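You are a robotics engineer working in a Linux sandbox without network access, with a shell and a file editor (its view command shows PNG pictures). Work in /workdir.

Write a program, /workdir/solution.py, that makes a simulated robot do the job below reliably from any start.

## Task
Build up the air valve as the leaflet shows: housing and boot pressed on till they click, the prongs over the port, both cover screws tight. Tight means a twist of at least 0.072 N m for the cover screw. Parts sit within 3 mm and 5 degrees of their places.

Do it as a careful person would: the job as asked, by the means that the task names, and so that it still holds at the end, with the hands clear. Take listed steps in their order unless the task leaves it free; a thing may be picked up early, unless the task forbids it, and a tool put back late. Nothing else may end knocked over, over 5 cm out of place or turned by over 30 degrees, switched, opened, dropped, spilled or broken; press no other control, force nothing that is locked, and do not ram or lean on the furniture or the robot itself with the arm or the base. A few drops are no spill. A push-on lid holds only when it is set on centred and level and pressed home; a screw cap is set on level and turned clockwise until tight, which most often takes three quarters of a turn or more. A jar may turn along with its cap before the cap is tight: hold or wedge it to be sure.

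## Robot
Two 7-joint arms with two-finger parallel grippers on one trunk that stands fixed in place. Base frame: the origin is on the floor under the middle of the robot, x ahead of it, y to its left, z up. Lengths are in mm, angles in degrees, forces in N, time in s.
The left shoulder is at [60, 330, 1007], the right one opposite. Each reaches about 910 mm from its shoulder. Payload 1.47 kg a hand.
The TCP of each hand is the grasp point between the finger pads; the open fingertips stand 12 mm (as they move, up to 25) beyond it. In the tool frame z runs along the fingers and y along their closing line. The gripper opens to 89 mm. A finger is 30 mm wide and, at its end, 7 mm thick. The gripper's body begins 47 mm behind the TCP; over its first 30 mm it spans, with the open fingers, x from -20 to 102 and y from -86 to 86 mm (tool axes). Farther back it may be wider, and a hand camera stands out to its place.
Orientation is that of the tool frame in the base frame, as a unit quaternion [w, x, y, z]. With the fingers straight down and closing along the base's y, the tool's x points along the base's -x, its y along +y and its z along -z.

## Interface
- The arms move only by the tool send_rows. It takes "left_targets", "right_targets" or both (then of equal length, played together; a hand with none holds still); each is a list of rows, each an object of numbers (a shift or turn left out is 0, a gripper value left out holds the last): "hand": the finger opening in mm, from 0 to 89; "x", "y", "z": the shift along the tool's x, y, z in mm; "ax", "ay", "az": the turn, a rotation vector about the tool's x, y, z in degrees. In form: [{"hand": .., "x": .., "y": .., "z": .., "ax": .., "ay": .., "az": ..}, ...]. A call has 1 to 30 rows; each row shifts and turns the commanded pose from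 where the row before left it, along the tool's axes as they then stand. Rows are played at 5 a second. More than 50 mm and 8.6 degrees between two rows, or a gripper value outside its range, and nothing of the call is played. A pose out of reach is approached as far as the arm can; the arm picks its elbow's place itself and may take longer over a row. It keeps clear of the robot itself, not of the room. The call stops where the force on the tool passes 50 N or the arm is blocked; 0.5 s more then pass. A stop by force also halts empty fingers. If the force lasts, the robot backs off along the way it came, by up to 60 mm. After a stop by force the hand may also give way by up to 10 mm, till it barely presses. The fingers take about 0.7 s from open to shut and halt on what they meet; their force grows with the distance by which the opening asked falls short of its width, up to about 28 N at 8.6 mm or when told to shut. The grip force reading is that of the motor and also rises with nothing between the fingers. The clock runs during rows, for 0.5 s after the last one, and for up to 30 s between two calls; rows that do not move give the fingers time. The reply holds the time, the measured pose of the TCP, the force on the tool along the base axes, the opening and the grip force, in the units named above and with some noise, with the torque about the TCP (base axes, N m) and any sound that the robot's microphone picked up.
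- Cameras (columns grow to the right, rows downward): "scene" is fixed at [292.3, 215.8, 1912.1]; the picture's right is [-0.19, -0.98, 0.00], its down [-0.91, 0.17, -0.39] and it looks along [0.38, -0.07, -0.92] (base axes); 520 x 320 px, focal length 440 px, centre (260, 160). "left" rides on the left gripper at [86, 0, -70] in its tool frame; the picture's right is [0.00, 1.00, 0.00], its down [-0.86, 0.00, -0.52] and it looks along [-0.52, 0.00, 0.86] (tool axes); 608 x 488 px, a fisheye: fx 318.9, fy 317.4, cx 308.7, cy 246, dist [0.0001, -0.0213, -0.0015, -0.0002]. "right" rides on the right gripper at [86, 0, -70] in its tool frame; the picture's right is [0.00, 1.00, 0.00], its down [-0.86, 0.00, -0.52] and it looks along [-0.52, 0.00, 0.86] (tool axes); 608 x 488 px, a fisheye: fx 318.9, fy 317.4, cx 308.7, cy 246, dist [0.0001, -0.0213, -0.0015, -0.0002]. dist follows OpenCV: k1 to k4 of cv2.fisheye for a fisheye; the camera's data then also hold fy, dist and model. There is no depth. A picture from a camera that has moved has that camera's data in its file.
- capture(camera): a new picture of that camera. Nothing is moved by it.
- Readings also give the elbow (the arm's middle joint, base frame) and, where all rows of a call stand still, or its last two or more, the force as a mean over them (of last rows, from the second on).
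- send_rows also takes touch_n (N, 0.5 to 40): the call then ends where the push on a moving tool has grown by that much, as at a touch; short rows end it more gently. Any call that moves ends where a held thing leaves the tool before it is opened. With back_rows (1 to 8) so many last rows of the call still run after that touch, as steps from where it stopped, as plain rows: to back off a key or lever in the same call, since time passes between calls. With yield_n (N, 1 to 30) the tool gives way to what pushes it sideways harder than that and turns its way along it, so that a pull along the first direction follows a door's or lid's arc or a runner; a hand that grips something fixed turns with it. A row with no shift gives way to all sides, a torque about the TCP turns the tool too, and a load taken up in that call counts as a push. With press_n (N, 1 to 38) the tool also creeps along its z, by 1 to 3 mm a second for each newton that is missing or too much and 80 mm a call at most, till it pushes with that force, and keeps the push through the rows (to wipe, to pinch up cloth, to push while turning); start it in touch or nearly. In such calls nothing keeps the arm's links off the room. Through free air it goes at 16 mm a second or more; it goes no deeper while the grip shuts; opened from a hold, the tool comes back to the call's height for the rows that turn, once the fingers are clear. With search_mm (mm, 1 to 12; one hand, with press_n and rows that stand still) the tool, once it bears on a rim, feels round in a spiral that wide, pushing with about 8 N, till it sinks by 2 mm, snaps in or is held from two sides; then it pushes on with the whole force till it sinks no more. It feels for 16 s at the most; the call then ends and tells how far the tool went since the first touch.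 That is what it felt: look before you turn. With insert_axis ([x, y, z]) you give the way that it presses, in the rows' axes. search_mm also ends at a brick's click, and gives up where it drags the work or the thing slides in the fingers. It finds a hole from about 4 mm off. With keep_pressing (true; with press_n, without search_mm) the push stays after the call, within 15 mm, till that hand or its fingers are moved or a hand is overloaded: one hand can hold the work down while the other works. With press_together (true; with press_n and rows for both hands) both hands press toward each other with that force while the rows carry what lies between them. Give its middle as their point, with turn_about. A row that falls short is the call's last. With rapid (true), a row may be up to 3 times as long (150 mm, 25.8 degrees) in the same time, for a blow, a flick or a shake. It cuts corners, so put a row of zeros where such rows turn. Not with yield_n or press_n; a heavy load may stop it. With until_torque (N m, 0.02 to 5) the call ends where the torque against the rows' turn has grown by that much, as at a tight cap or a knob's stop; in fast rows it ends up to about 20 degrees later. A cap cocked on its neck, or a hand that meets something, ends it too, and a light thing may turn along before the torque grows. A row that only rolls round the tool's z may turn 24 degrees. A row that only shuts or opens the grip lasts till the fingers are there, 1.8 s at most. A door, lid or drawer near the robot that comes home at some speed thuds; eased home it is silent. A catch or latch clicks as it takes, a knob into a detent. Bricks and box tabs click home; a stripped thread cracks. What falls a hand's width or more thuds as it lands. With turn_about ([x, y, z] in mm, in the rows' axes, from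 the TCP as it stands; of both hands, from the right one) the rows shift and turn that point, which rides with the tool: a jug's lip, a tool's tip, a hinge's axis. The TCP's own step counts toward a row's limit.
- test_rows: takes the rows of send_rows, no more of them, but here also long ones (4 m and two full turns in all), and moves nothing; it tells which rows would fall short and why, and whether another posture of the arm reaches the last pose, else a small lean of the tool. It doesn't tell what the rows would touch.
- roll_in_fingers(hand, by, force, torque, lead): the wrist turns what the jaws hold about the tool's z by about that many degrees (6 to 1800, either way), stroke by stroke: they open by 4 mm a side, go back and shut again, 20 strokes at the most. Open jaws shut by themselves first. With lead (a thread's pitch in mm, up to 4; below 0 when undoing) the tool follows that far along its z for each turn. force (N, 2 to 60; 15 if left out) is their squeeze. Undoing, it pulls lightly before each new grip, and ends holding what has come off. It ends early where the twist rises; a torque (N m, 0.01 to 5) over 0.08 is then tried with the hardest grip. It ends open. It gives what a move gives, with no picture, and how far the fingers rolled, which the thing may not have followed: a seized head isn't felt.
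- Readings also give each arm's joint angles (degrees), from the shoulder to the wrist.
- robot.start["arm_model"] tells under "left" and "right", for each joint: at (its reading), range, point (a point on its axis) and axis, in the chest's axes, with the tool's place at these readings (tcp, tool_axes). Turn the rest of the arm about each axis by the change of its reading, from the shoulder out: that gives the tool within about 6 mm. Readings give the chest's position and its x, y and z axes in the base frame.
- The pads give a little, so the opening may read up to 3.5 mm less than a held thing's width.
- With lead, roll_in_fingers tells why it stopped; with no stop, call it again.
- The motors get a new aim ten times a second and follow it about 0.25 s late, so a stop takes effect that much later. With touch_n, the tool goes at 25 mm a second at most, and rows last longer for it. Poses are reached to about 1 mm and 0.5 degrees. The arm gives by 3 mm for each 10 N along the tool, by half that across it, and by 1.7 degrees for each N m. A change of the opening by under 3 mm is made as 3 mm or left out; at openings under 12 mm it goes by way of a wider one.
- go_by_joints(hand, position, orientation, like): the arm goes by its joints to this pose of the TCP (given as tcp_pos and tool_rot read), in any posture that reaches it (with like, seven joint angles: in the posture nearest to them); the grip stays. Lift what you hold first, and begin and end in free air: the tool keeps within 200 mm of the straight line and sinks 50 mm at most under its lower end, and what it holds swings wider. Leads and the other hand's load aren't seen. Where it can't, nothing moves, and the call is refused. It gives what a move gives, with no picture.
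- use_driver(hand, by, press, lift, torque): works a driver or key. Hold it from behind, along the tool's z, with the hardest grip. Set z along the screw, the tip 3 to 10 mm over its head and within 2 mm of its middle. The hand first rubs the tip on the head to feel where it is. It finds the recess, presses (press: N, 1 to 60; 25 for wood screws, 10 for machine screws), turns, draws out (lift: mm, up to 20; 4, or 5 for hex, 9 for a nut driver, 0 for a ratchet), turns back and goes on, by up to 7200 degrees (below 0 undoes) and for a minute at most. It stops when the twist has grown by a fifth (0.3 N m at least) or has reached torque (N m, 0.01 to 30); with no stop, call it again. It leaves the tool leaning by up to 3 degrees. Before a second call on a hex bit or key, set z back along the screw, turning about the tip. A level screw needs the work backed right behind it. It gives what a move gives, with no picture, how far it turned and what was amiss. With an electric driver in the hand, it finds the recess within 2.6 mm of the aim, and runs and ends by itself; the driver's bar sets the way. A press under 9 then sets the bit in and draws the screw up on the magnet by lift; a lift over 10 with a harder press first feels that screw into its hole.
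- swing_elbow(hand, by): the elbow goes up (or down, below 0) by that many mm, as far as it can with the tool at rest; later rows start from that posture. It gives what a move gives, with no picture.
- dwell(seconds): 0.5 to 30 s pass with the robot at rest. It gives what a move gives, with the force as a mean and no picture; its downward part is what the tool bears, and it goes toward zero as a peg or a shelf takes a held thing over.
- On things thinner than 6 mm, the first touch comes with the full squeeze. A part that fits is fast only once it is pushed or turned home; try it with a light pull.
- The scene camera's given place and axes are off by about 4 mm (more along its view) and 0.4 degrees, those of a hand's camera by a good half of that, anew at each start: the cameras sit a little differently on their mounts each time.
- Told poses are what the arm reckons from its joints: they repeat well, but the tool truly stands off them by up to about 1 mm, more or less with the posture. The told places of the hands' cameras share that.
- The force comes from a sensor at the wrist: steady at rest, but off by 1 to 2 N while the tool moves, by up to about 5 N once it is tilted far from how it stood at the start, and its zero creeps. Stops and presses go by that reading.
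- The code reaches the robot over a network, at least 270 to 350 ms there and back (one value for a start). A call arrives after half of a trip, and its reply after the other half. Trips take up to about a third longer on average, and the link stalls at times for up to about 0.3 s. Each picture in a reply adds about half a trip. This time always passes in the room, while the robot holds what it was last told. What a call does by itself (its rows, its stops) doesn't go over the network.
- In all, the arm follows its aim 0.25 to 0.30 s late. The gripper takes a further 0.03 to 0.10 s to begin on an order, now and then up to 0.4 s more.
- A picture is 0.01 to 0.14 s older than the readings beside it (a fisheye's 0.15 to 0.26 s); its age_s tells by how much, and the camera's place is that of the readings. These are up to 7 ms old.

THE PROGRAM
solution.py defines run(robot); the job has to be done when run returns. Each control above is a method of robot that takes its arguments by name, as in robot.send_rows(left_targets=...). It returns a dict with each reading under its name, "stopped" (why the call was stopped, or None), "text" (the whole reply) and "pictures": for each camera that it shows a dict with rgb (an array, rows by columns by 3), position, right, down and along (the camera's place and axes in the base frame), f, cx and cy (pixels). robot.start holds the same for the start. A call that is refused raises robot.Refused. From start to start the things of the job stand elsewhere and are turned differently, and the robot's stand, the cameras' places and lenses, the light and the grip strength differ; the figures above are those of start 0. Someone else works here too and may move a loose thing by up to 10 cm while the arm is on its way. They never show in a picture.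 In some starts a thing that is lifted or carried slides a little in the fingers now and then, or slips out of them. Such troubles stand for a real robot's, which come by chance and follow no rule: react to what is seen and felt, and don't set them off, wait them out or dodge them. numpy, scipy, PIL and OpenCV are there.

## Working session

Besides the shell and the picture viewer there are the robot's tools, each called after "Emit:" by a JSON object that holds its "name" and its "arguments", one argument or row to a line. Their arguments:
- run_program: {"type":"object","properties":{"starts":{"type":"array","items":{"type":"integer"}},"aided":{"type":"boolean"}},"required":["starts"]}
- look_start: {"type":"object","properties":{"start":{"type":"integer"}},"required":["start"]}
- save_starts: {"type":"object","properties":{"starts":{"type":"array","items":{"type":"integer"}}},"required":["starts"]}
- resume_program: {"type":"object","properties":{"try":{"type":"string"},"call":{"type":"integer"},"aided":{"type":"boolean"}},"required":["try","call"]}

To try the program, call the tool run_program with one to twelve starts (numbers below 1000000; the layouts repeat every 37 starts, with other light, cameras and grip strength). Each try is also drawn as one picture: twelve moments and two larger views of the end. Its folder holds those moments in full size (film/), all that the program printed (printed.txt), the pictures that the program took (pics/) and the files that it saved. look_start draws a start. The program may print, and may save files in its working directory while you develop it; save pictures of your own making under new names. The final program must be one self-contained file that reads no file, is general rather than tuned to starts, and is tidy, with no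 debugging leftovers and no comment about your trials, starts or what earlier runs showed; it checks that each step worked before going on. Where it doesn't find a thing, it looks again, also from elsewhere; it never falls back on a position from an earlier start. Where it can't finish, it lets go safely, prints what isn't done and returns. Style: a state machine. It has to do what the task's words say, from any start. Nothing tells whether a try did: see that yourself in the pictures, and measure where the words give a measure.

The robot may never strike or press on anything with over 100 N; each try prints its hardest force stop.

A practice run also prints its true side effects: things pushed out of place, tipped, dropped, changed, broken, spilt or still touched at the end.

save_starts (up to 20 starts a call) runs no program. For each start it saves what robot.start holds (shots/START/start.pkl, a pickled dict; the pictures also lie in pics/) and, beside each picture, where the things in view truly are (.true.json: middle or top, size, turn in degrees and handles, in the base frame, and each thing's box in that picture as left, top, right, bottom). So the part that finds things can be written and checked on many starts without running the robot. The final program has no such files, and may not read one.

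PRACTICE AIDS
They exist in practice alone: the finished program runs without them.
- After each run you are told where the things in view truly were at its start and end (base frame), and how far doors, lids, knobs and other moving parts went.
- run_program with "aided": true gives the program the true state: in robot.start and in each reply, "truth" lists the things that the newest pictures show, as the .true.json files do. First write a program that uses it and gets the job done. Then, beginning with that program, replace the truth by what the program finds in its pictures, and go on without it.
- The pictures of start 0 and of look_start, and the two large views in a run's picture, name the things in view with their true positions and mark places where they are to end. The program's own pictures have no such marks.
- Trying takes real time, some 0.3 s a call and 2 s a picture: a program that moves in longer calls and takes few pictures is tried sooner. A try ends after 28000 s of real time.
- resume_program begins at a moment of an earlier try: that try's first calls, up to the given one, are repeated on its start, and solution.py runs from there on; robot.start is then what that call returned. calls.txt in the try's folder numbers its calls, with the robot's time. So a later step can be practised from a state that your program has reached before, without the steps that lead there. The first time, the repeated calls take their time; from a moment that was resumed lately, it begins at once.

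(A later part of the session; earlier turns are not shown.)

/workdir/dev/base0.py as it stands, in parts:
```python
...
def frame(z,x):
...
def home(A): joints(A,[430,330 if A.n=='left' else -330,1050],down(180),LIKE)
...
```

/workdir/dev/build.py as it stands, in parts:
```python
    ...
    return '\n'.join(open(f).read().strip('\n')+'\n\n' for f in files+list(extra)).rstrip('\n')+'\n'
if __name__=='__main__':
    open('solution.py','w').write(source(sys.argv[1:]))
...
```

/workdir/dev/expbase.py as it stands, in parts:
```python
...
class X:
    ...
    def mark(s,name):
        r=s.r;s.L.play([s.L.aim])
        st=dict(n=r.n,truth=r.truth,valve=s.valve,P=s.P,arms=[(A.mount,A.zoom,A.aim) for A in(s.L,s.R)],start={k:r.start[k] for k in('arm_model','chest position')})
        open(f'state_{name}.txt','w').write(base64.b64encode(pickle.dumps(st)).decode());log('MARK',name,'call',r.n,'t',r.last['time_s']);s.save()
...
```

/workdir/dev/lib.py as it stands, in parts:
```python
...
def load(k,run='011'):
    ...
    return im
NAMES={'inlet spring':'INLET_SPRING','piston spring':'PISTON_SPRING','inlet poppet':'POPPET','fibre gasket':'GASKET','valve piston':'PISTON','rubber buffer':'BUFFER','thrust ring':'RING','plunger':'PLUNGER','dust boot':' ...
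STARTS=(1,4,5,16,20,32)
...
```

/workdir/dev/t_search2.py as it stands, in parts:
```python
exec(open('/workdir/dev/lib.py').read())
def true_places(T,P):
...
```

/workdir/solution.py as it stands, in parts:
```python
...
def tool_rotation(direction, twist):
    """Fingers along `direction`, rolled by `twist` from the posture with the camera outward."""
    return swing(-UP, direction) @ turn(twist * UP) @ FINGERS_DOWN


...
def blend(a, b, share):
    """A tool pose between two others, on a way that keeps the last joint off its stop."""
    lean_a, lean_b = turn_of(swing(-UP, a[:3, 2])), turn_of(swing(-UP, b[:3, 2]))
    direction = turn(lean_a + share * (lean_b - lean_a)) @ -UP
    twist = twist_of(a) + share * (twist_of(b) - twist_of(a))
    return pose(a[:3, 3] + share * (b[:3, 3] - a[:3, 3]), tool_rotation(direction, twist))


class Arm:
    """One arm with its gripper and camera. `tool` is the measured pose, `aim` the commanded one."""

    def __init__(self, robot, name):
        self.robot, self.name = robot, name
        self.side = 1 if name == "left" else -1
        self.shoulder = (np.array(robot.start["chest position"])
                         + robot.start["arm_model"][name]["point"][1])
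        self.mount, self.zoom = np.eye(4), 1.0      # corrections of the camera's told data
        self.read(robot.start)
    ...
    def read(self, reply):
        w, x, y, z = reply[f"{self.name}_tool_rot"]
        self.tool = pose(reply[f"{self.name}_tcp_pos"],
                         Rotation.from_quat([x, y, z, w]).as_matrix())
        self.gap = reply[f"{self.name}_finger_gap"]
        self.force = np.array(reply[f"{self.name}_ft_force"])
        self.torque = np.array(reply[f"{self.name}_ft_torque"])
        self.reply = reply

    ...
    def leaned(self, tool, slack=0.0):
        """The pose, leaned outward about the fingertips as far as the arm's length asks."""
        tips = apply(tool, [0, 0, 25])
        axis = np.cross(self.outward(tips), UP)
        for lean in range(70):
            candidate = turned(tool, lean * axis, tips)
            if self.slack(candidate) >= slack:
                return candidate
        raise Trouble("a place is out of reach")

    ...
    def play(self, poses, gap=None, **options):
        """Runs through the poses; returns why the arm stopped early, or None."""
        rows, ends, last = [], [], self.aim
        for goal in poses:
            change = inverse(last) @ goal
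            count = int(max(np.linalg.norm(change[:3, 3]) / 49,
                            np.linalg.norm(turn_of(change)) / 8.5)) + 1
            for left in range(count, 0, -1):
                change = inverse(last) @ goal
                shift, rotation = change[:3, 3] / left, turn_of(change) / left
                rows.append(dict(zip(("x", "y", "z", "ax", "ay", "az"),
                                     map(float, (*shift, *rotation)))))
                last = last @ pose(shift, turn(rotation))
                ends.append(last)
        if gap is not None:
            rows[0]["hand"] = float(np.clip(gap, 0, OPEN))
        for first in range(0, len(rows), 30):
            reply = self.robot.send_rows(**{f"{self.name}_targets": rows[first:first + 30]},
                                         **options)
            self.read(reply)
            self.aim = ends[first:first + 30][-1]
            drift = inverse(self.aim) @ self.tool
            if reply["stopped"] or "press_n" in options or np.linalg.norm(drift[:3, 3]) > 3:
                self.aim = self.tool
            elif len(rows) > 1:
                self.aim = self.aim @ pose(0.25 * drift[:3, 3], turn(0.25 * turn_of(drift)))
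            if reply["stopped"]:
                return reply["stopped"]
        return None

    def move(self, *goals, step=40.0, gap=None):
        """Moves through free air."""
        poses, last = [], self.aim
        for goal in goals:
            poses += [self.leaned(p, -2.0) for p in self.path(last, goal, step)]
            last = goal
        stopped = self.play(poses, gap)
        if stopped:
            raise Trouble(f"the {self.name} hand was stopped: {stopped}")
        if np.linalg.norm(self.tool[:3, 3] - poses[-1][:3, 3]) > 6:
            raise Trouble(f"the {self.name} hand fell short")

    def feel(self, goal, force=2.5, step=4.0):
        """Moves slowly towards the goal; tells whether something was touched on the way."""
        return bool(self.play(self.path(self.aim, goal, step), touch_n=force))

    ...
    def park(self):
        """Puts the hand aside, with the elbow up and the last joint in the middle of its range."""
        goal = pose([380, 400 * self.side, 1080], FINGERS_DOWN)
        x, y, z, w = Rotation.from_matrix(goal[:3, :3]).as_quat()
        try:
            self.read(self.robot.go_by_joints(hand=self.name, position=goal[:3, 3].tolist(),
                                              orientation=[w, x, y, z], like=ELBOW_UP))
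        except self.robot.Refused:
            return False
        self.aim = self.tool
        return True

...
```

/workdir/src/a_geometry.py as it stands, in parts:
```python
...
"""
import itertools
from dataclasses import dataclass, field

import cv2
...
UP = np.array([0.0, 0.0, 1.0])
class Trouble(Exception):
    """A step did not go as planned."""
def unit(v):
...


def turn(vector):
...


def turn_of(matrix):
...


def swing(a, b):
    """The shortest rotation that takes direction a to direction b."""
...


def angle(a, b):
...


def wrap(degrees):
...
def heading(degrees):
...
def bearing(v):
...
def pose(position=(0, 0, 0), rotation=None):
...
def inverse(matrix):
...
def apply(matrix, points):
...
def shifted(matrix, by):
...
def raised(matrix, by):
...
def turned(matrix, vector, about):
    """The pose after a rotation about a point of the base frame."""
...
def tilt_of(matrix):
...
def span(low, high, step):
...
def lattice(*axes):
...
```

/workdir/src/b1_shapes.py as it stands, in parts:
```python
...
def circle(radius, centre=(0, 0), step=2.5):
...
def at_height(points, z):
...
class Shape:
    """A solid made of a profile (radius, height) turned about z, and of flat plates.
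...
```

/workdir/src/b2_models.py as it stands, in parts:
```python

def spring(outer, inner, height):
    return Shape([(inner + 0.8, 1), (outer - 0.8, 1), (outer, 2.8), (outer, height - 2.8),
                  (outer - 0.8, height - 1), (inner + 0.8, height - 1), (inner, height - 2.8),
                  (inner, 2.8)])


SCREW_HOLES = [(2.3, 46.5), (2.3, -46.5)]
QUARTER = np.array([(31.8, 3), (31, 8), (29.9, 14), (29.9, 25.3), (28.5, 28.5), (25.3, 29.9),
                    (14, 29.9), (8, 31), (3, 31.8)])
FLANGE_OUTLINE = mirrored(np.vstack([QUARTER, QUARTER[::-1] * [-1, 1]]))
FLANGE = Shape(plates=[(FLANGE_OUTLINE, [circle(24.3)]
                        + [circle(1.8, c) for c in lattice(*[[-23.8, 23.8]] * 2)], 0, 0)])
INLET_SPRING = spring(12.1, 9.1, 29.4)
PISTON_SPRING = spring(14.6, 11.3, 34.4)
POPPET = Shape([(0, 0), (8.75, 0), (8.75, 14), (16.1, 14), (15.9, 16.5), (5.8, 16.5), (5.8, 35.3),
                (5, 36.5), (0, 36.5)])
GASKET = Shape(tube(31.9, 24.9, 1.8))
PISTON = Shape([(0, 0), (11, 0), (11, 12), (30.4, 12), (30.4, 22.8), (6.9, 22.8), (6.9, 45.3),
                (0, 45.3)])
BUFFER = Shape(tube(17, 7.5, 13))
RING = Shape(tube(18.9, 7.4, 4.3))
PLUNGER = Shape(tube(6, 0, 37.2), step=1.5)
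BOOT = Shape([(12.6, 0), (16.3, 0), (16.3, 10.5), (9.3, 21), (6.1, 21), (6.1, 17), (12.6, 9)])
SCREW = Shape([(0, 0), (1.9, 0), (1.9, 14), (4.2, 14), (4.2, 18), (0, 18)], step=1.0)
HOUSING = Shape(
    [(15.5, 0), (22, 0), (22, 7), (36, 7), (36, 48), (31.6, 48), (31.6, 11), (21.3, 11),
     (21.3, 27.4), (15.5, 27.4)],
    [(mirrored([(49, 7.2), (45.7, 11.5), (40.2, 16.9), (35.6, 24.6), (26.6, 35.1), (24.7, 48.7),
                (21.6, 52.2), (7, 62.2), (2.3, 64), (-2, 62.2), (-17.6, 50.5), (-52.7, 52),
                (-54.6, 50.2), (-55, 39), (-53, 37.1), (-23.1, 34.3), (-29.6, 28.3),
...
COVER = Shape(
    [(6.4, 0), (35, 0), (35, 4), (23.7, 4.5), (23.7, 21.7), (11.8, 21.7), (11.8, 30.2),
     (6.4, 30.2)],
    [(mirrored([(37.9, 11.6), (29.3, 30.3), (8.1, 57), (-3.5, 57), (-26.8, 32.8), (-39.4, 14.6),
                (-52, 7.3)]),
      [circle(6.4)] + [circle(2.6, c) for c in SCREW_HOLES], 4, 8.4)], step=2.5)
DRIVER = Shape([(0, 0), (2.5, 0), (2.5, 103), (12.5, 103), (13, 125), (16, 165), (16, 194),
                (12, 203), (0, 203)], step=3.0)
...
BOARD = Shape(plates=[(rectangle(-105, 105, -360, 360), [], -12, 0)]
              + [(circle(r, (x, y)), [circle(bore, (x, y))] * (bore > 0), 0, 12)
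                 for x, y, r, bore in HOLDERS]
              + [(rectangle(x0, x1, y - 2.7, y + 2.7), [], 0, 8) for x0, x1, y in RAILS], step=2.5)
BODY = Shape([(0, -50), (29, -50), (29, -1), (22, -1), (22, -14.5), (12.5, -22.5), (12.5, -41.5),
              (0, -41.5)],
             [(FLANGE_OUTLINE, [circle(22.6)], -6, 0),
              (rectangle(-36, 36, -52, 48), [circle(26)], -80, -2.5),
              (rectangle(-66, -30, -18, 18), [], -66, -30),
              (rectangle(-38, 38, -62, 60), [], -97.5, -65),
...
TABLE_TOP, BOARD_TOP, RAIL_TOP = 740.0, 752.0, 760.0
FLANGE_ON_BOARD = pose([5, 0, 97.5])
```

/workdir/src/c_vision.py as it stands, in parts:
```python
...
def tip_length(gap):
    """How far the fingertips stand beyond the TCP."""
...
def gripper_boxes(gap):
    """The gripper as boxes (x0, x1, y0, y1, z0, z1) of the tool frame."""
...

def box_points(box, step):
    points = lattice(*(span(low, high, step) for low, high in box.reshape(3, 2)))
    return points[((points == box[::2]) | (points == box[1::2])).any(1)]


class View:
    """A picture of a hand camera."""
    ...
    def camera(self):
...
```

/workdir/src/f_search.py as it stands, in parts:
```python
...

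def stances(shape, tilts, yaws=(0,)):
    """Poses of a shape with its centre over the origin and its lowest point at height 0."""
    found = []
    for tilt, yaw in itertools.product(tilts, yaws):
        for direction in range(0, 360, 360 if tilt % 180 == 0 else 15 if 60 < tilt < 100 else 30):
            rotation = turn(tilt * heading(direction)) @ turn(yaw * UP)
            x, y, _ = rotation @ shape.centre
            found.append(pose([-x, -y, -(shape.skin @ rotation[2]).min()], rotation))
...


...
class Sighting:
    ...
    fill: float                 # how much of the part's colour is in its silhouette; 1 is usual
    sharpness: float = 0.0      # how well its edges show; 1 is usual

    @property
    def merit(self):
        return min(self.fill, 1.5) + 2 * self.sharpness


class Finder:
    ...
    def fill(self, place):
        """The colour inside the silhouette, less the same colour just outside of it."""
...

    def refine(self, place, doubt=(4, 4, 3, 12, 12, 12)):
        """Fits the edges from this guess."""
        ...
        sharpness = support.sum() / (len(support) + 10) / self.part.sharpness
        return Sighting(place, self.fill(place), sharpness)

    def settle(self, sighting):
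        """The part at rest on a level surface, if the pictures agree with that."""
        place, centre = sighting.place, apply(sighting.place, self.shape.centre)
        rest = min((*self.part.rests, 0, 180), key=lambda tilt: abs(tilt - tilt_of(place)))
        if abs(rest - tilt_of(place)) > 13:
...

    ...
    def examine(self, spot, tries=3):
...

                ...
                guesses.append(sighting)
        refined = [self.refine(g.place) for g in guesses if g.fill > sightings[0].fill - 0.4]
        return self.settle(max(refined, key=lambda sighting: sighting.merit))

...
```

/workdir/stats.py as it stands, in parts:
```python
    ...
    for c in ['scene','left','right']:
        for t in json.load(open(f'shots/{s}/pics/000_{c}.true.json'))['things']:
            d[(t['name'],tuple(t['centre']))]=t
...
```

```bash
cd /workdir; cat > src/d_arm.py <<'E'

# ------------------------------------------------------------------------------------ the arms

FINGERS_DOWN = np.diag([1.0, -1.0, -1.0])       # the camera is on the side away from the robot
UPPER_ARM, FOREARM, FOREARM_BEND, ARM_LENGTH = 297.7, 351.1, 12.75, 646.0
WRIST_BACK, WRIST_SIDE = 246.7, 76.0
ELBOW_UP = [0, -10, 0, 100, 0, 100, 0]
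OPEN = 89.0


def dot(a, b):
    return np.sum(a * b, -1, keepdims=True)


def angles(a, b):
    return np.degrees(np.arccos(np.clip(dot(a, b)[..., 0], -1, 1)))


def tool_rotation(direction, twist):
    """Fingers along `direction`, rolled by `twist` from the posture with the camera outward."""
    return swing(-UP, direction) @ turn(twist * UP) @ FINGERS_DOWN


def twist_of(tools):
    across, along = tools[..., :3, 0], tools[..., :3, 2]
    level = across + across[..., 2:] * (along - UP) / (1.0001 - along[..., 2:])
    return np.degrees(np.arctan2(level[..., 1], level[..., 0]))


def blend(a, b, share):
    """A tool pose between two others, on a way that keeps the last joint off its stop."""
    lean_a, lean_b = turn_of(swing(-UP, a[:3, 2])), turn_of(swing(-UP, b[:3, 2]))
    direction = turn(lean_a + share * (lean_b - lean_a)) @ -UP
    twist = twist_of(a) + share * (twist_of(b) - twist_of(a))
    return pose(a[:3, 3] + share * (b[:3, 3] - a[:3, 3]), tool_rotation(direction, twist))


def path(start, goal, step):
    count = max(np.linalg.norm(goal[:3, 3] - start[:3, 3]) / step,
                (abs(twist_of(goal) - twist_of(start)) + angle(start[:3, 2], goal[:3, 2])) / 8)
    count = max(1, int(np.ceil(count)))
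    return [blend(start, goal, (i + 1) / count) for i in range(count - 1)] + [goal]


class Arm:
    """One arm with its gripper and camera. `tool` is the measured pose, `aim` the commanded one."""

    def __init__(self, robot, name):
        self.robot, self.name = robot, name
        self.side = 1 if name == "left" else -1
        self.shoulder = (np.array(robot.start["chest position"])
                         + robot.start["arm_model"][name]["point"][1])
        self.home = pose([380, 420 * self.side, 1080], FINGERS_DOWN)
        self.mount, self.zoom = np.eye(4), 1.0      # corrections of the camera's told data
        self.read(robot.start)
        self.aim = self.tool

    def read(self, reply):
        w, x, y, z = reply[f"{self.name}_tool_rot"]
        self.tool = pose(reply[f"{self.name}_tcp_pos"],
                         Rotation.from_quat([x, y, z, w]).as_matrix())
        self.gap = reply[f"{self.name}_finger_gap"]
        self.force = np.array(reply[f"{self.name}_ft_force"])
        self.reply = reply

    def outward(self, point):
        return unit((point - self.shoulder) * [1, 1, 0])

    def posture(self, tools):
        """For tool poses: how much farther the arm could stretch, and its three wrist angles."""
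        along, back = tools[..., :3, 2], tools[..., :3, 3] - WRIST_BACK * tools[..., :3, 2]
        side = -self.outward(back)
        for _ in range(4):
            wrist = back + WRIST_SIDE * side
            stretch = np.linalg.norm(wrist - self.shoulder, axis=-1, keepdims=True)
            cosine = (stretch ** 2 + FOREARM ** 2 - UPPER_ARM ** 2) / (2 * stretch * FOREARM)
            pitch = (np.arcsin((wrist - self.shoulder)[..., 2:] / stretch)
                     - np.arccos(np.clip(cosine, -1, 1)) - np.radians(FOREARM_BEND))
            forearm = np.cos(pitch) * self.outward(wrist) + np.sin(pitch) * UP
            side = -unit(forearm - dot(forearm, along) * along)
        below = np.sin(pitch) * self.outward(wrist) - np.cos(pitch) * UP
        return (ARM_LENGTH - stretch[..., 0],
                angles(unit(along - dot(along, forearm) * forearm), below),
                angles(forearm, along), angles(tools[..., :3, 0], -side))

    def effort(self, tools):
        """How awkward tool poses are for this arm; infinite where it cannot take them."""
        slack, roll, bend, spin = self.posture(tools)
        outward = self.outward(tools[..., :3, 3])
        twist = twist_of(tools) - np.degrees(np.arctan2(outward[..., 1], outward[..., 0]))
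        possible = ((slack > 1) & (roll < 130) & (bend > 18) & (bend < 150) & (spin < 158)
                    & (abs(twist) < 162) & (abs(twist_of(tools)) < 175) & (tools[..., 2, 2] < 0.1))
        effort = ((spin / 130) ** 2 + (roll / 110) ** 2 + np.clip(1 - slack / 12, 0, 1)
                  + np.clip(2 - bend / 18, 0, 1) + (angles(tools[..., :3, 2], -UP) / 50) ** 2)
        return np.where(possible, effort, np.inf)

    def leaned(self, tool, slack=0.0):
        """The pose, leaned outward about the fingertips as far as the arm's length asks."""
        tips = apply(tool, [0, 0, 25])
        axis = np.cross(self.outward(tips), UP)
        for lean in range(70):
            candidate = turned(tool, lean * axis, tips)
            if self.posture(candidate)[0] >= slack:
                return candidate
        raise Trouble("a place is out of reach")

    def way(self, goals, step):
        """The poses on the way from the present aim through the goals."""
        return [self.leaned(p, -2.0) for start, goal in zip([self.aim, *goals], goals)
                for p in path(start, goal, step)]

    def play(self, poses, gap=None, **options):
        """Runs through the poses; returns why the arm stopped early, or None."""
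        rows, ends, last = [], [], self.aim
        for goal in poses:
            change = inverse(last) @ goal
            count = int(max(np.linalg.norm(change[:3, 3]) / 49,
                            np.linalg.norm(turn_of(change)) / 8.5)) + 1
            for left in range(count, 0, -1):
                change = inverse(last) @ goal
                shift, rotation = change[:3, 3] / left, turn_of(change) / left
                rows.append(dict(zip(("x", "y", "z", "ax", "ay", "az"),
                                     map(float, (*shift, *rotation)))))
                last = last @ pose(shift, turn(rotation))
                ends.append(last)
        if gap is not None:
            rows[0]["hand"] = float(np.clip(gap, 0, OPEN))
        for first in range(0, len(rows), 30):
            reply = self.robot.send_rows(**{f"{self.name}_targets": rows[first:first + 30]},
                                         **options)
            self.read(reply)
            self.aim = ends[first:first + 30][-1]
            drift = inverse(self.aim) @ self.tool
            if reply["stopped"] or "press_n" in options or np.linalg.norm(drift[:3, 3]) > 3:
                self.aim = self.tool
            elif len(rows) > 1:
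                self.aim = self.aim @ pose(0.25 * drift[:3, 3], turn(0.25 * turn_of(drift)))
            if reply["stopped"]:
                return reply["stopped"]
        return None

    def move(self, *goals, step=40.0, gap=None):
        """Moves through free air."""
        poses = self.way(goals, step)
        stopped = self.play(poses, gap)
        if stopped:
            raise Trouble(f"the {self.name} hand was stopped: {stopped}")
        if np.linalg.norm(self.tool[:3, 3] - poses[-1][:3, 3]) > 6:
            raise Trouble(f"the {self.name} hand fell short")

    def steady(self, goal, tolerance=0.35):
        """Comes down on the goal again till the hand stands exactly over it."""
        for _ in range(4):
            if np.linalg.norm((goal - self.tool)[:2, 3]) < tolerance:
                return
            self.move(raised(goal, 4), goal)

    def feel(self, goal, force=2.5, step=4.0):
        """Moves slowly towards the goal; tells whether something was touched on the way."""
        return bool(self.play(path(self.aim, goal, step), touch_n=force))

    def grip(self, gap):
        self.play([self.aim], gap)
        return self.gap

    def roll(self, by, step=8.0, **options):
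        """Turns the hand about its own axis; returns why it stopped early, or None."""
        return self.play([self.aim @ pose(rotation=turn(share * UP))
                          for share in span(0, by, step)[1:]], **options)

    def room_to_roll(self):
        """How far the last joint lets the hand turn: forwards, and (negative) backwards."""
        return self.reply[f"{self.name} joints allow a turn about the tool's z of"]

    def park(self):
        """Puts the hand aside, with the elbow up and the last joint in the middle of its range."""
        x, y, z, w = Rotation.from_matrix(self.home[:3, :3]).as_quat()
        try:
            self.read(self.robot.go_by_joints(hand=self.name, position=self.home[:3, 3].tolist(),
                                              orientation=[w, x, y, z], like=ELBOW_UP))
        except self.robot.Refused:
            return False
        self.aim = self.tool
        return True

    def look(self):
        self.play([self.aim])
        return View(self.robot.capture(camera=self.name)["pictures"][self.name], self)
E
cat > src/e_bench.py <<'E'

# ----------------------------------------------------------------------------------- the bench

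BENCH = (-186, 180, -520, 520)      # where loose things are looked for, in the board's frame
LEAFLET_FOOT, LEAFLET_SLOPE = 175, 2.0


def disc(radius):
    return cv2.getStructuringElement(cv2.MORPH_ELLIPSE, (2 * radius + 1,) * 2)


class Relief:
    """A height map in cells of 1 mm: the table, the leaflet behind it, and things on it."""

    def __init__(self, board, clouds):
        self.board, self.origin = board, np.round(board[:2, 3]) - [400, 700]
        self.z = np.full((800, 1400), TABLE_TOP, np.float32)
        for cloud in clouds:
            np.maximum.at(self.z, self.cells(cloud), cloud[:, 2].astype(np.float32))
        self.z = cv2.morphologyEx(self.z, cv2.MORPH_CLOSE, np.ones((4, 4), np.uint8)[:3, :3])
        self.behind = np.arange(-400.0, 400.0, dtype=np.float32)[:, None] - LEAFLET_FOOT
        self.padded = {0: self.z}

    def cells(self, points):
        return tuple(np.clip(points[..., i] - self.origin[i] + 0.5, 0, size - 1).astype(int)
                     for i, size in enumerate(self.z.shape))

    def height(self, points, margin=0):
        """The greatest height within the margin of each point; with a negative one, the least."""
        if margin not in self.padded:
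            leaflet = TABLE_TOP + np.minimum(LEAFLET_SLOPE * (self.behind + 2 * margin), 270)
            spread = cv2.dilate if margin > 0 else cv2.erode
            self.padded[margin] = np.maximum(spread(self.z, disc(abs(margin))), leaflet)
        return self.padded[margin][self.cells(points)]

    def clearance(self, places, points, margin):
        """How far the points, carried to each of the poses, stay above everything."""
        world = points @ places[..., :3, :3].swapaxes(-1, -2) + places[..., None, :3, 3]
        return (world[..., 2] - self.height(world, margin)).min(-1)

    def hides(self, points, eye):
        rays = points[:, None] + unit(eye - points)[:, None] * np.r_[2:30:2, 30:170:5][:, None]
        return (self.height(rays) > rays[..., 2] + 1.5).any(1)

    def free_spots(self, radius, count):
        """Level places of the bench with the most room round them, near the robot if possible."""
        level = np.zeros(self.z.shape, np.uint8)
        spots = apply(self.board, lattice(np.arange(BENCH[0] - 30, 70), np.arange(-400, 400), [0]))
        level[self.cells(spots)] = 1
        level[cv2.morphologyEx(self.z, cv2.MORPH_GRADIENT, disc(1)) > 1.5] = 0
        spots = apply(self.board, lattice(span(BENCH[0] + 32, 40, 6), span(-330, 330, 6), [0]))
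        room = cv2.distanceTransform(level, cv2.DIST_L2, 5)[self.cells(spots)]
        spots[:, 2] = self.height(spots)
        worth = (np.minimum(room, radius + 25) - 0.1 * (self.height(spots, 60) - TABLE_TOP)
                 - 0.04 * np.hypot(np.maximum(abs(spots[:, 0] - 520) - 40, 0), 0.4 * spots[:, 1]))
        worth[(room < radius) | (spots[:, 2] > BOARD_TOP + 1.5)] = -np.inf
        chosen = []
        while len(chosen) < count and np.isfinite(worth.max()):
            chosen.append(spots[worth.argmax()])
            worth[np.linalg.norm(spots - chosen[-1], axis=1) < 90] = -np.inf
        return chosen
E
sed -i 's/np.ones((4, 4), np.uint8)\[:3, :3\]/np.ones((3, 3), np.uint8)/' src/e_bench.py
cat > src/g_plan.py <<'E'

# ------------------------------------------------------------------------------------ planning

CAMERA_PLACE = np.array([86.0, 0.0, -70.0])
CAMERA_BOX, WRIST_BOX = (0, 108, -25, 25, -110, -45), (-50, 50, -50, 50, -290, -170)
APPROACH = 30.0             # how far above a part the open fingers stop for a last look


@functools.cache
def hand_points(gap):
    """Points close together on the fingers, and far apart on the rest of the hand."""
    boxes = gripper_boxes(gap)
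    return (np.vstack([box_points(box, 2.5, edges_only=True) for box in boxes[[0, 1, 4, 5]]]),
            np.vstack([box_points(np.array(box), 15)
                       for box in (*boxes[[2, 3, 6, 7, 8]], CAMERA_BOX, WRIST_BOX)]))


def crowding(relief, tools, gaps, sink):
    """How tight it is for the hand at these poses; infinite where it runs into something."""
    cost = np.zeros(len(tools))
    for kind, margin, penalty in ((0, 1, np.inf), (1, 6, np.inf), (0, 3, 1.5), (0, 6, 0.5),
                                  (1, 16, 1.5)):
        points = np.vstack([hand_points(round(gap))[kind] for gap in gaps])
        left = np.flatnonzero(np.isfinite(cost))
        cost[left[relief.clearance(tools[left], points, margin) < 2 * kind - sink]] += penalty
    return cost


def cheapest(relief, tools, costs, gaps, sink):
    """The index and the whole cost of the best of the tool poses."""
    best, order = (None, np.inf), np.argsort(costs)
    for first in range(0, len(order), 16):
        batch = order[first:first + 16]
        batch = batch[costs[batch] < best[1]]
        if not len(batch):
            break
        total = costs[batch] + crowding(relief, tools[batch], gaps, sink)
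        if total.min() < best[1]:
            best = (batch[total.argmin()], total.min())
    return best


def lifted(tools, by):
    tools = tools.copy()
    tools[..., 2, 3] += by
    return tools


def flipped(shape):
    return pose(shape.height * UP, turn([180, 0, 0]))


def spun(place, step):
    return np.array([place @ pose(rotation=turn(spin * UP)) for spin in range(0, 360, step)])


def grasps(part):
    """Every way of holding the part: the site, the tool's pose in the part's frame, a cost."""
    for rank, site in enumerate(part.sites):
        tip = tip_length(site.width)
        if site.endwise:
            for along, side in itertools.product((0, -12, 12), (1, -1)):
                axes = np.array([[0, 0, 1], [side, 0, 0], [0, side, 0]])
                yield site, pose(part.shape.centre - axes @ [along, 0, tip - site.low], axes), rank
            continue
        if any(site.offset):
            directions = (90, 270)
        else:
            directions = [0] if part.shape.round else range(0, 360, 15)
        for (order, lean), direction, side in itertools.product(enumerate(site.leans), directions,
                                                                (1, -1)):
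            if side < 0 and not lean:
                continue
            out = heading(direction)
            across = np.cross(UP, out)
            axes = turn(-side * lean * across) @ np.column_stack([out, -across, -UP])
            lead = np.interp(lean, [0, 10, 45], [-13, -6, 0])
            corner = np.append(site.offset, site.low + 3) + side * lead * out
            tool = pose(corner - axes @ [-13 * side, 0, tip - 3], axes)
            yield (site, flipped(part.shape) @ tool if site.flipped else tool,
                   rank + 0.2 * order + 0.3 * (side < 0))


@dataclass
class Plan:
    """How a part gets from where it lies to its seat, or to a better place to take it from."""
    arm: Arm
    site: Site
    pick: np.ndarray            # the tool's pose at the grasp
    opening: float
    hold: np.ndarray            # the part's pose in the tool's frame
    cost: float
    goal: np.ndarray = None     # the part's pose when it is let go
    final: bool = False

    @property
    def target(self):
        return self.goal @ inverse(self.hold)


class Planner:
    """Chooses arm, grasp and goal for a part, against a relief of everything else."""

    def __init__(self, part, seat, relief, arms):
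        self.part, self.seat, self.relief, self.arms = part, seat, relief, arms

    def picks(self, place):
        """The possible ways to take the part from a place, best first."""
        part, plans = self.part, []
        starts = spun(place, 10) if part.shape.round else place[None]
        if part.reversible:
            starts = np.vstack([starts, starts @ flipped(part.shape)])
        for (site, grasp, cost), arm in itertools.product(grasps(part), self.arms):
            tools = starts @ grasp
            costs = np.maximum(arm.effort(tools), arm.effort(lifted(tools, 15)))
            for room, penalty in ((5, 0), (2.6, 2)):
                opening = max(site.width + 2 * room, 14)
                index, total = cheapest(self.relief, tools, costs, (site.width, opening), 1.0)
                if index is not None:
                    plans.append(Plan(arm, site, tools[index], opening, inverse(grasp),
                                      cost + total + penalty))
        return sorted(plans, key=lambda plan: plan.cost)

    def toward(self, plan, goals, rise, sink, costs=0.0):
        """The plan, completed with the best of the goals; None if the hand can take none."""
        tools = goals @ inverse(plan.hold)
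        costs = costs + np.maximum(plan.arm.effort(tools), plan.arm.effort(lifted(tools, rise)))
        index, cost = cheapest(self.relief, tools, costs, (plan.site.width + 2,), sink)
        return None if index is None else replace(plan, goal=goals[index], cost=plan.cost + cost)

    def to_seat(self, plan, near=None):
        """The plan, completed with the seat; with `near`, the tool stays close to that pose."""
        goals = spun(self.seat, 5) if self.part.shape.round else self.seat[None]
        costs = 0.0
        if near is not None:
            turns = (goals @ inverse(plan.hold))[:, :3, :3] @ near[:3, :3].T
            costs = np.degrees(Rotation.from_matrix(turns).magnitude()) / 10
        plan = self.toward(plan, goals, self.part.lead_in, self.part.leeway - 0.5, costs)
        return plan and replace(plan, final=True)

    def direct(self, picks):
        best = None
        for pick in picks:
            if best and pick.cost > best.cost:
                break
            plan = pick.site.fitting and self.to_seat(pick)
            if plan and (not best or plan.cost < best.cost):
                best = plan
        return best

    def rests(self):
        """Places to put the part down: its pose when let go, its pose at rest, and a cost."""
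        shape, found = self.part.shape, []
        for rank, spot in enumerate(self.relief.free_spots(min(shape.radius, 36) + 3, 5)):
            for tilt, final_tilt in self.part.rests.items():
                yaws = [0] if shape.round else range(-165, 181, 15)
                finals = stances(shape, [final_tilt], yaws, 30)
                for i, stance in enumerate(stances(shape, [tilt], yaws, 30)):
                    place, final = shifted(stance, spot), shifted(finals[i % len(finals)], spot)
                    cost = (0.5 * rank + abs(tilt - final_tilt) / 8 + final_tilt / 30
                            + (0 if shape.round else abs(bearing(place[:3, 0])) / 45))
                    if self.relief.clearance(place, shape.skin, 5) > -1:
                        found.append((place, final, cost))
        return sorted(found, key=lambda rest: rest[2])

    def put_down(self, picks, onward=True):
        """A plan that puts the part down; with `onward`, so that it is nearer to being fitted."""
        options = []
        for place, final, cost in self.rests():
            goals = spun(place, 10) if self.part.shape.round else place[None]
            best = None
            for pick in picks:
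                if best and pick.cost > best.cost:
                    break
                plan = self.toward(pick, goals, 15, 1.0)
                if plan and (not best or plan.cost < best.cost):
                    best = plan
            if best:
                options.append((best.cost + cost, best, final))
            if len(options) >= 40:
                break
        options.sort(key=lambda option: option[0])
        for _, plan, final in options:
            if not onward or self.direct(self.picks(final)):
                return plan
        better = [plan for _, plan, final in options
                  if tilt_of(final) < tilt_of(self.part.place) - 30]
        return better[0] if better else None

    def plan(self, dearest=11.0):
        """A plan straight to the seat or, where that is awkward, one by way of a free spot."""
        picks = self.picks(self.part.place)
        direct = self.direct(picks)
        if direct and direct.cost < dearest:
            return direct
        relay = self.put_down(picks)
        return relay if relay and (not direct or relay.cost < direct.cost - 4) else direct


def lookouts(arm, relief, points, count):
    """Tool poses from which the arm's camera sees the points well, from different sides."""
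    centre = points.mean(0)
    outward, tools, costs = arm.outward(centre), [], []
    for distance, lean, twist in itertools.product((75, 105, 135, 175), (0, 10, 20, 30, 40),
                                                   range(-120, 121, 20)):
        along = turn(lean * np.cross(outward, UP)) @ -UP
        tools.append(pose(centre - distance * along,
                          tool_rotation(along, bearing(outward) + twist)))
        costs.append(distance / 40)
    tools = np.array(tools)
    costs = costs + arm.effort(tools)
    fingers, rest = hand_points(round(OPEN))
    costs[relief.clearance(tools, np.vstack([fingers[::3], rest]), 16) < 12] = np.inf
    eyes = tools[:, :3, :3] @ CAMERA_PLACE + tools[:, :3, 3]
    for i in np.flatnonzero(np.isfinite(costs)):
        costs[i] += 6 * relief.hides(points, eyes[i]).mean()
    sights, chosen = unit(eyes - centre), []
    while len(chosen) < count and np.isfinite(costs.min()):
        best = costs.argmin()
        chosen.append(tools[best])
        costs += 4 * np.clip(1 - angles(sights, sights[best]) / 42, 0, 1)
        costs += abs(twist_of(tools) - twist_of(tools[best])) / 200
    return chosen


def route(arm, relief, goal, load):
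    """Poses that lead the hand, with the points of its load, to the goal over all obstacles."""
    fingers, rest = hand_points(round(arm.gap))
    points = np.vstack([fingers[::2], rest, load])
    ends = np.array([arm.aim, goal])
    needed = min(14, relief.clearance(ends, points, 10).min() - 0.5)
    for height in np.arange(ends[:, 2, 3].min(), 1110, 25):
        stops = [arm.leaned(raised(end, height - end[2, 3]), 1.0)
                 for end in ends if end[2, 3] < height] + [goal]
        if relief.clearance(np.array(arm.way(stops, 14)), points, 10).min() >= needed:
            break
    return stops
E
python3 - <<'E'
p='/workdir/src/a_geometry.py';s=open(p).read()
s=s.replace("import itertools\nfrom dataclasses import dataclass, field\n","import functools\nimport itertools\nfrom dataclasses import dataclass, field, replace\nfrom enum import Enum, auto\n")
open(p,'w').write(s)
p='/workdir/src/c_vision.py';s=open(p).read()
s=s.replace('''def box_points(box, step):
    points = lattice(*(span(low, high, step) for low, high in box.reshape(3, 2)))
    return points[((points == box[::2]) | (points == box[1::2])).any(1)]''','''def box_points(box, step, edges_only=False):
    points = lattice(*(span(low, high, step) for low, high in box.reshape(3, 2)))
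    return points[((points == box[::2]) | (points == box[1::2])).sum(1) > edges_only]''')
open(p,'w').write(s)
p='/workdir/src/b2_models.py';s=open(p).read()
old=s[s.index('def spring'):s.index('SCREW_HOLES = ')]
s=s.replace(old,'''def spring(outer, inner, height):
    """A coil spring; its end coils taper, so its edges show a little short of its ends."""
    shape = Shape([(inner + 0.8, 1), (outer - 0.8, 1), (outer, 2.8), (outer, height - 2.8),
                   (outer - 0.8, height - 1), (inner + 0.8, height - 1), (inner, height - 2.8),
                   (inner, 2.8)])
    ends = [at_height(circle((outer + inner) / 2), z) for z in (0, height)]
    shape.skin, shape.height = np.vstack([shape.skin, *ends]), height
    return shape


''')
open(p,'w').write(s)
p='/workdir/src/f_search.py';s=open(p).read()
s=s.replace('''def stances(shape, tilts, yaws=(0,)):''','''def stances(shape, tilts, yaws, step=None):''').replace('''        for direction in range(0, 360, 360 if tilt % 180 == 0 else 15 if 60 < tilt < 100 else 30):
''','''        apart = 360 if tilt % 180 == 0 else step or (15 if 60 < tilt < 100 else 30)
        for direction in range(0, 360, apart):
''')
s=s.replace('''    sharpness: float = 0.0      # how well its edges show; 1 is usual
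''','''    sharpness: float = 0.0      # how well its edges show; 1 is usual
    unsupported: float = 0.0    # how far it would hang in the air or sink into the bench
''').replace("return min(self.fill, 1.5) + 2 * self.sharpness","return (min(self.fill, 1.5) + 2 * min(self.sharpness, 1.5)\n                - 0.2 * np.clip(self.unsupported - 1, 0, 5))")
s=s.replace('''        return Sighting(place, self.fill(place), sharpness)
''','''        above, below = (self.relief.clearance(place, self.skin, margin) for margin in (2, -2))
        return Sighting(place, self.fill(place), sharpness, max(above, -below))
''').replace("doubt=(4, 4, 3, 12, 12, 12)","doubt=(4, 4, 1, 12, 12, 12)")
s=s.replace("rest = min((*self.part.rests, 0, 180), key","rest = min((*self.part.rests.values(), 0, 180), key")
s=s.replace('''        refined = [self.refine(g.place) for g in guesses if g.fill > sightings[0].fill - 0.4]
''','''        refined = [self.refine(guess.place) for guess in guesses
                   if guess is guesses[0] or guess.fill > sightings[0].fill - 0.4]
''')
open(p,'w').write(s)
E
cat > src/b3_parts.py <<'E'

# --------------------------------------------------------------------------------------- parts


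@dataclass(frozen=True)
class Site:
    """A place where the pads can close on a part, in the part's frame."""
    width: float
    low: float                  # the height that the lowest corner of the pads comes down to
    leans: tuple = (0, 5, 10, 16, 23, 32, 45)       # of the fingers to the part's axis
    offset: tuple = (0, 0)      # for a wall: where it is; the pads then close along this line
    ask: float = 0.0            # the opening asked for; soft parts are not squeezed fully
    fitting: bool = True        # False: good only for moving the part to a better place
    flipped: bool = False       # `low` and `leans` are those of the part upside down
    endwise: bool = False       # by its two ends; the pads reach `low` beyond its axis


@dataclass(eq=False)
class Part:
    """A thing on the bench: how it looks, how it is held, and how it goes into the valve."""
    name: str
    shape: Shape
    colours: tuple
    tilts: tuple                # those at which it may be found
    sharpness: float            # how well its outline shows when it is where the fit says
    solidity: float             # the share of its silhouette that has its colours
    sites: tuple = ()
    seat: tuple = (0, 0, 0)     # its foot in the finished valve, in the flange's frame
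    leeway: float = 2.0         # how far above its seat it may be let go
    lead_in: float = 25.0       # how far above its seat it begins to meet things
    rests: dict = field(default_factory=lambda: {0: 0})     # tilt when put down: tilt at rest
    reversible: bool = False
    press: Site = None          # where the fingertips press it on till it clicks
    place: np.ndarray = None    # where it was last seen
    fitted: bool = False
    ruled_out: list = field(default_factory=list)

    @property
    def cloud(self):
        return apply(self.place, self.shape.skin)


STEEP = (20, 30, 40, 50, 60, 70, 80, 90)
STANDS_OR_LIES = {0: 0, 14: 0, 90: 90}


def coil_sites(shape, site):
    return (site, Site(site.width, 0.4 * shape.height, STEEP, fitting=False),
            Site(shape.height, 7, fitting=False, endwise=True))


def screw(hole):
    return Part("cover screw", SCREW, ("steel",), (0, 25, 80.7, 180), 0.36, 0.55,
                (Site(8.4, 12.3, (80.7, 0, 10, 20, 35, 50, 65)),
                 Site(8.4, 0, (80.7,), fitting=False), Site(18, 1.8, fitting=False, endwise=True),
                 Site(3.8, 7, STEEP, fitting=False, flipped=True)),
                (*hole, 47), 2.0, 13, {80.7: 80.7, 100: 80.7, 120: 80.7})


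def parts_in_order():
    """The parts in the order of the leaflet."""
    slight = (0, 5, 10, 16, 23)
    return [
        Part("inlet spring", INLET_SPRING, ("green",), (0, 25, 90), 0.42, 0.8,
             coil_sites(INLET_SPRING, Site(24.6, 21, (42, 50))),
             (0, 0, -41.5), 18.0, 46, STANDS_OR_LIES, reversible=True),
        Part("inlet poppet", POPPET, ("rubber", "brass"), (0, 30, 65, 125), 0.55, 0.7,
             (Site(12, 24, (10, 0, 20, 30)), Site(12, 22, STEEP, fitting=False)),
             (0, 0, -25.5), 4.0, 30),
        Part("fibre gasket", GASKET, ("red",), (0, 12), 0.55, 0.7,
             (Site(63.9, -2, slight), Site(63.9, 0.2, (0, 5))),
             (0, 0, 0.3), 3.5, 8, reversible=True),
        Part("piston housing", HOUSING, ("steel",), (0, 12, 24), 0.5, 0.75,
             (Site(13.6, 42.4, (0, 6, 12), (-34, 0)), Site(21.8, 42.4, (0, 6, 12), (38.1, 0))),
             (0, 0, -4.5), 2.4, 24, press=Site(76, HOUSING.height, slight, (1e-3, 0))),
        Part("piston spring", PISTON_SPRING, ("red",), (0, 25, 90), 0.42, 0.8,
             coil_sites(PISTON_SPRING, Site(29.9, 23, (5, 0, 10, 16))),
             (0, 0, -7.5), 11.0, 62, STANDS_OR_LIES, reversible=True),
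        Part("valve piston", PISTON, ("steel",), (0, 30), 0.6, 0.8,
             (Site(14, 33, (5, 0, 10, 16, 23, 32)),), (0, 0, 15.5), 4.5, 40),
        Part("rubber buffer", BUFFER, ("rubber",), (0, 25, 90), 0.65, 0.8,
             (Site(33, 3, ask=29), Site(33, 1, STEEP, ask=29, fitting=False)),
             (0, 0, 39.5), 9.0, 27, {0: 0, 25: 0}, reversible=True),
        Part("thrust ring", RING, ("brass",), (0, 15), 0.6, 0.8,
             (Site(38, -1.5, slight), Site(38, 0.5, (0, 5, 10))),
             (0, 0, 53.5), 3.5, 13, reversible=True),
        Part("top cover", COVER, ("brown",), (0, 13), 0.47, 0.8,
             (Site(51.3, 10.5, slight),), (0, 0, 46.5), 2.2, 20),
        *map(screw, SCREW_HOLES),
        Part("plunger", PLUNGER, ("steel",), (0, 90), 0.35, 0.4,
             (Site(11.5, 24), Site(11.5, 20, STEEP[3:])), (0, 0, 61.3), 5.0, 21, {90: 90},
             reversible=True),
        Part("dust boot", BOOT, ("rubber",), (0, 30, 90, 125, 180), 0.55, 0.8,
             (Site(31, 2.5, ask=28), Site(31, 1, STEEP[3:], ask=28),
              Site(31, 10, STEEP, ask=28, fitting=False, flipped=True)),
             (0, 0, 68.4), 4.5, 35, {0: 0, 30: 0, 90: 90, 125: 125},
             press=Site(15, BOOT.height, slight))]


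def screwdriver():
    return Part("screwdriver", DRIVER, ("brass", "rubber"), (86,), 0.45, 0.6)
E
cat > dev/t_plan.py <<'E'
exec(open('/workdir/dev/lib.py').read())
import json
class FR:
    start=pickle.load(open('shots/0/start.pkl','rb'))
ARMS=[Arm(FR,'left'),Arm(FR,'right')]
def layout(s,rng):
    d={}
    for c in ['scene','left','right']:
        for t in json.load(open(f'shots/{s}/pics/000_{c}.true.json'))['things']: d[(t['name'],tuple(t['centre']))]=t
    T=list(d.values());g=[t for t in T if t['name']=='fibre gasket'][0];B=np.append(np.array(g['centre'][:2])+[55,-315],752.)
    board=pose(B);valve=board@FLANGE_ON_BOARD;fixed=[apply(board,BOARD.skin),apply(valve,BODY.skin)];r0=Relief(board,fixed)
    parts=parts_in_order();used=[]
    for p in parts:
        ts=[t for t in T if t['name']==p.name and not any(t is u for u in used)]
        if not ts: t=dict(centre=B+[-140,rng.uniform(-250,0),-9],tilt=80,yaw=0)
        else: t=ts[0];used.append(t)
        G=[]
        tilt=80.7 if p.shape is SCREW and abs(t['tilt']-80)<3 else t['tilt']
        for h in([0] if tilt%180==0 else rng.permutation(np.arange(0,360,10))):
            if tilt==90 and abs(wrap(2*(h-t['yaw']-90)))>10: continue
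            R=turn(heading(h)*tilt)@turn(UP*(t['yaw']+90)*(not p.shape.round));g=pose(np.array(t['centre'])-R@p.shape.centre,R)
            if tilt in(0,80.7,90,180):
                lo=apply(g,p.shape.skin)[:,2].min();g=raised(g,min((740,752,760),key=lambda z:abs(z-lo))-lo)
            G.append(g)
        p.place=min(G,key=lambda g:round(abs(r0.clearance(g,p.shape.skin,0))/1.5))
    fixed.append(apply(pose(B+[-75,-327,2.5],turn([-86,0,0])),DRIVER.skin))
    return board,valve,fixed,parts
if __name__=='__main__':
  for s in [int(a) for a in sys.argv[1:]]:
    board,valve,fixed,parts=layout(s,np.random.default_rng(s));o=f'{s} B{board[:2,3]} '
    for p in parts:
        seat=valve@pose(p.seat);relief=Relief(board,fixed+[q.cloud for q in parts if q is not p]);t0=time.time();o+=f"\n   {p.name:14s} t{tilt_of(p.place):.0f} {p.place[:2,3]-board[:2,3]}"
        for i in range(4):
            pl=Planner(p,seat,relief,ARMS).plan()
            if not pl: o+=' NONE';break
            o+=f" {'seat' if pl.final else 'RELAY'}({pl.arm.name[0]} s{p.sites.index(pl.site)} tau{angle(pl.hold[:3,2],-UP):.0f} pt{angle(pl.pick[:3,2],-UP):.0f} tw{twist_of(pl.pick):.0f}>{twist_of(pl.target):.0f} o{pl.opening-pl.site.width:.0f} c{pl.cost:.1f}"+(')' if pl.final else f" ->t{tilt_of(pl.goal):.0f} {pl.goal[:2,3]-board[:2,3]})")
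            if pl.final: break
            tl=tilt_of(pl.goal);ft=p.rests[min(p.rests,key=lambda r:abs(r-tl))];c=apply(pl.goal,p.shape.centre);lo=apply(pl.goal,p.shape.skin)[:,2].min()
            g=turned(pl.goal,unit(np.cross(UP,pl.goal[:3,2]))*(ft-tl),c);p.place=raised(g,lo-apply(g,p.shape.skin)[:,2].min())
        o+=f' {time.time()-t0:.1f}s';p.place=seat
    print(o,flush=True)
E
export OMP_NUM_THREADS=1 OPENBLAS_NUM_THREADS=1; python3 dev/t_plan.py 35 0 > /tmp/o1 & python3 dev/t_plan.py 1 20 > /tmp/o2; wait; cat /tmp/o1 /tmp/o2
```

```text
35 B[595.  30.] 
   inlet spring   t0 [146. 234.] seat(l s0 tau42 pt42 tw-70>45 o10 c6.9) 0.4s
   inlet poppet   t0 [-98. -12.] seat(r s0 tau10 pt10 tw-10>35 o10 c0.4) 0.4s
   fibre gasket   t0 [-55. 315.] seat(l s0 tau0 pt0 tw0>-30 o10 c0.1) 0.2s
   piston housing t0 [ 44.98 165.  ] seat(l s0 tau0 pt0 tw-90>-90 o10 c0.6) 0.1s
   piston spring  t0 [  9.98 259.  ] seat(l s0 tau5 pt5 tw0>-25 o10 c2.1) 0.5s
   valve piston   t0 [ 36.99 385.  ] seat(l s0 tau5 pt5 tw10>-30 o10 c0.0) 0.2s
   rubber buffer  t0 [  61.99 -252.  ] seat(r s0 tau0 pt0 tw10>35 o10 c0.0) 0.4s
   thrust ring    t0 [  61.99 -318.  ] seat(r s0 tau0 pt0 tw0>35 o10 c0.5) 0.2s
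   top cover      t0 [  55.05 -150.  ] seat(r s0 tau0 pt0 tw30>30 o10 c0.0) 0.8s
   cover screw    t81 [-148.88 -165.51] RELAY(l s1 tau81 pt0 tw-0>-30 o10 c1.2 ->t81 [-155.81  -49.56]) seat(l s0 tau81 pt0 tw-30>-120 o10 c4.4) 1.9s
   cover screw    t81 [-147.69  -13.05] RELAY(l s1 tau81 pt0 tw-150>-60 o10 c2.3 ->t81 [-143.68  -37.69]) seat(l s0 tau81 pt0 tw-60>-130 o10 c3.7) 1.7s
   plunger        t0 [  -0.02 -252.  ] seat(r s0 tau0 pt0 tw10>35 o10 c0.0) 0.4s
   dust boot      t0 [   9.98 -390.  ] seat(r s0 tau0 pt0 tw-80>35 o10 c0.8) 0.3s
0 B[695. 130.] 
   inlet spring   t0 [-72. 206.] seat(l s0 tau42 pt42 tw-50>-105 o10 c4.2) 0.4s
   inlet poppet   t0 [-62. 112.] seat(l s0 tau0 pt0 tw-10>-15 o10 c0.2) 0.3s
   fibre gasket   t0 [-55. 315.] seat(l s0 tau0 pt0 tw10>-15 o10 c0.0) 0.2s
   piston housing t0 [ 73.57 199.08] seat(l s0 tau0 pt0 tw11>90 o10 c0.7) 0.1s
   piston spring  t0 [-85.02 398.  ] seat(l s0 tau5 pt5 tw20>-20 o10 c2.0) 0.4s
   valve piston   t0 [ 76.99 318.  ] seat(l s0 tau5 pt5 tw10>-15 o10 c0.0) 0.2s
   rubber buffer  t0 [  74.99 -262.  ] seat(r s0 tau23 pt23 tw-20>35 o10 c1.6) 0.3s
   thrust ring    t0 [  61.99 -318.  ] seat(r s0 tau23 pt23 tw-10>35 o10 c2.5) 0.4s
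   top cover      t0 [  55.05 -150.  ] seat(l s0 tau16 pt16 tw-15>-15 o10 c1.0) 0.6s
   cover screw    t81 [-110.    -59.12] NONE 1.3s
   cover screw    t81 [-143.04 -162.43] seat(l s0 tau81 pt0 tw-110>-125 o10 c6.0) 0.3s
   plunger        t0 [  -0.02 -252.  ] seat(l s0 tau23 pt23 tw-40>-15 o10 c1.2) 0.4s
   dust boot      t0 [ -13.02 -395.  ] seat(r s0 tau32 pt32 tw-50>30 o10 c3.2) 0.5s
1 B[645.  80.] 
   inlet spring   t90 [131.  285.7] RELAY(l s1 tau90 pt10 tw90>68 o10 c10.0 ->t14 [-155.78  -81.08]) seat(l s0 tau42 pt42 tw-90>55 o10 c4.2) 10.6s
   inlet poppet   t0 [-45. 142.] seat(l s0 tau0 pt0 tw-10>-25 o10 c0.2) 0.4s
   fibre gasket   t0 [-55. 315.] seat(l s0 tau0 pt0 tw10>-25 o10 c0.0) 0.2s
   piston housing t23 [115.09 160.02] NONE 1.3s
   piston spring  t0 [102.98 375.  ] seat(l s0 tau5 pt5 tw50>-25 o10 c2.1) 0.4s
   valve piston   t0 [ 49.99 300.  ] seat(l s0 tau5 pt5 tw0>-25 o10 c0.0) 0.2s
   rubber buffer  t0 [  61.99 -252.  ] seat(r s0 tau10 pt10 tw10>35 o10 c0.5) 0.4s
   thrust ring    t0 [  61.99 -318.  ] seat(r s0 tau10 pt10 tw10>35 o10 c1.0) 0.2s
   top cover      t0 [  54.05 -150.  ] seat(r s0 tau10 pt10 tw30>30 o10 c0.5) 0.8s
   cover screw    t81 [-75.46 -78.25] RELAY(l s1 tau81 pt0 tw-100>-30 o10 c2.8 ->t81 [-161.69  -73.56]) seat(l s0 tau81 pt0 tw-30>-110 o10 c3.9) 2.2s
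   cover screw    t81 [-131.25 -197.74] seat(l s0 tau81 pt0 tw-10>-125 o10 c3.6) 0.3s
   plunger        t0 [  -0.02 -252.  ] seat(l s0 tau16 pt16 tw-40>-25 o10 c0.8) 0.4s
   dust boot      t0 [  -7.02 -396.  ] seat(r s0 tau10 pt10 tw-60>35 o10 c1.6) 0.4s
20 B[545.  30.] 
   inlet spring   t0 [145. 127.] seat(r s0 tau42 pt42 tw70>-40 o10 c6.9) 0.4s
   inlet poppet   t0 [-103.   73.] seat(r s0 tau0 pt0 tw50>35 o10 c0.2) 0.4s
   fibre gasket   t0 [-55. 315.] seat(l s0 tau0 pt0 tw0>-30 o10 c0.3) 0.2s
   piston housing t0 [ 44.98 165.  ] seat(l s0 tau0 pt0 tw-90>-90 o10 c0.5) 0.1s
   piston spring  t90 [-134.02  202.2 ] RELAY(r s1 tau80 pt14 tw89>-70 o10 c6.9 ->t0 [-154.02  -30.  ]) seat(l s0 tau0 pt0 tw-40>-30 o10 c2.3) 6.5s
   valve piston   t0 [ 34.99 395.  ] seat(l s0 tau5 pt5 tw10>-30 o10 c0.2) 0.2s
   rubber buffer  t0 [  61.99 -252.  ] seat(r s0 tau0 pt0 tw10>35 o10 c0.0) 0.4s
   thrust ring    t0 [  61.99 -318.  ] seat(r s0 tau0 pt0 tw0>35 o10 c0.5) 0.2s
   top cover      t0 [  55.05 -150.  ] seat(l s0 tau0 pt0 tw-30>-30 o10 c0.0) 0.8s
   cover screw    t81 [ 138.54 -268.25] seat(r s0 tau81 pt0 tw80>135 o10 c5.8) 0.2s
   cover screw    t81 [-133.2  -162.54] seat(l s0 tau81 pt0 tw40>-125 o10 c4.0) 0.3s
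   plunger        t0 [  -0.02 -252.  ] seat(r s0 tau0 pt0 tw10>35 o10 c0.0) 0.6s
   dust boot      t180 [  10.98 -408.  ] RELAY(r s2 tau120 pt60 tw120>90 o10 c6.1 ->t90 [-154.02  -19.5 ]) seat(l s1 tau60 pt30 tw-90>-140 o10 c4.7) 6.0s
```

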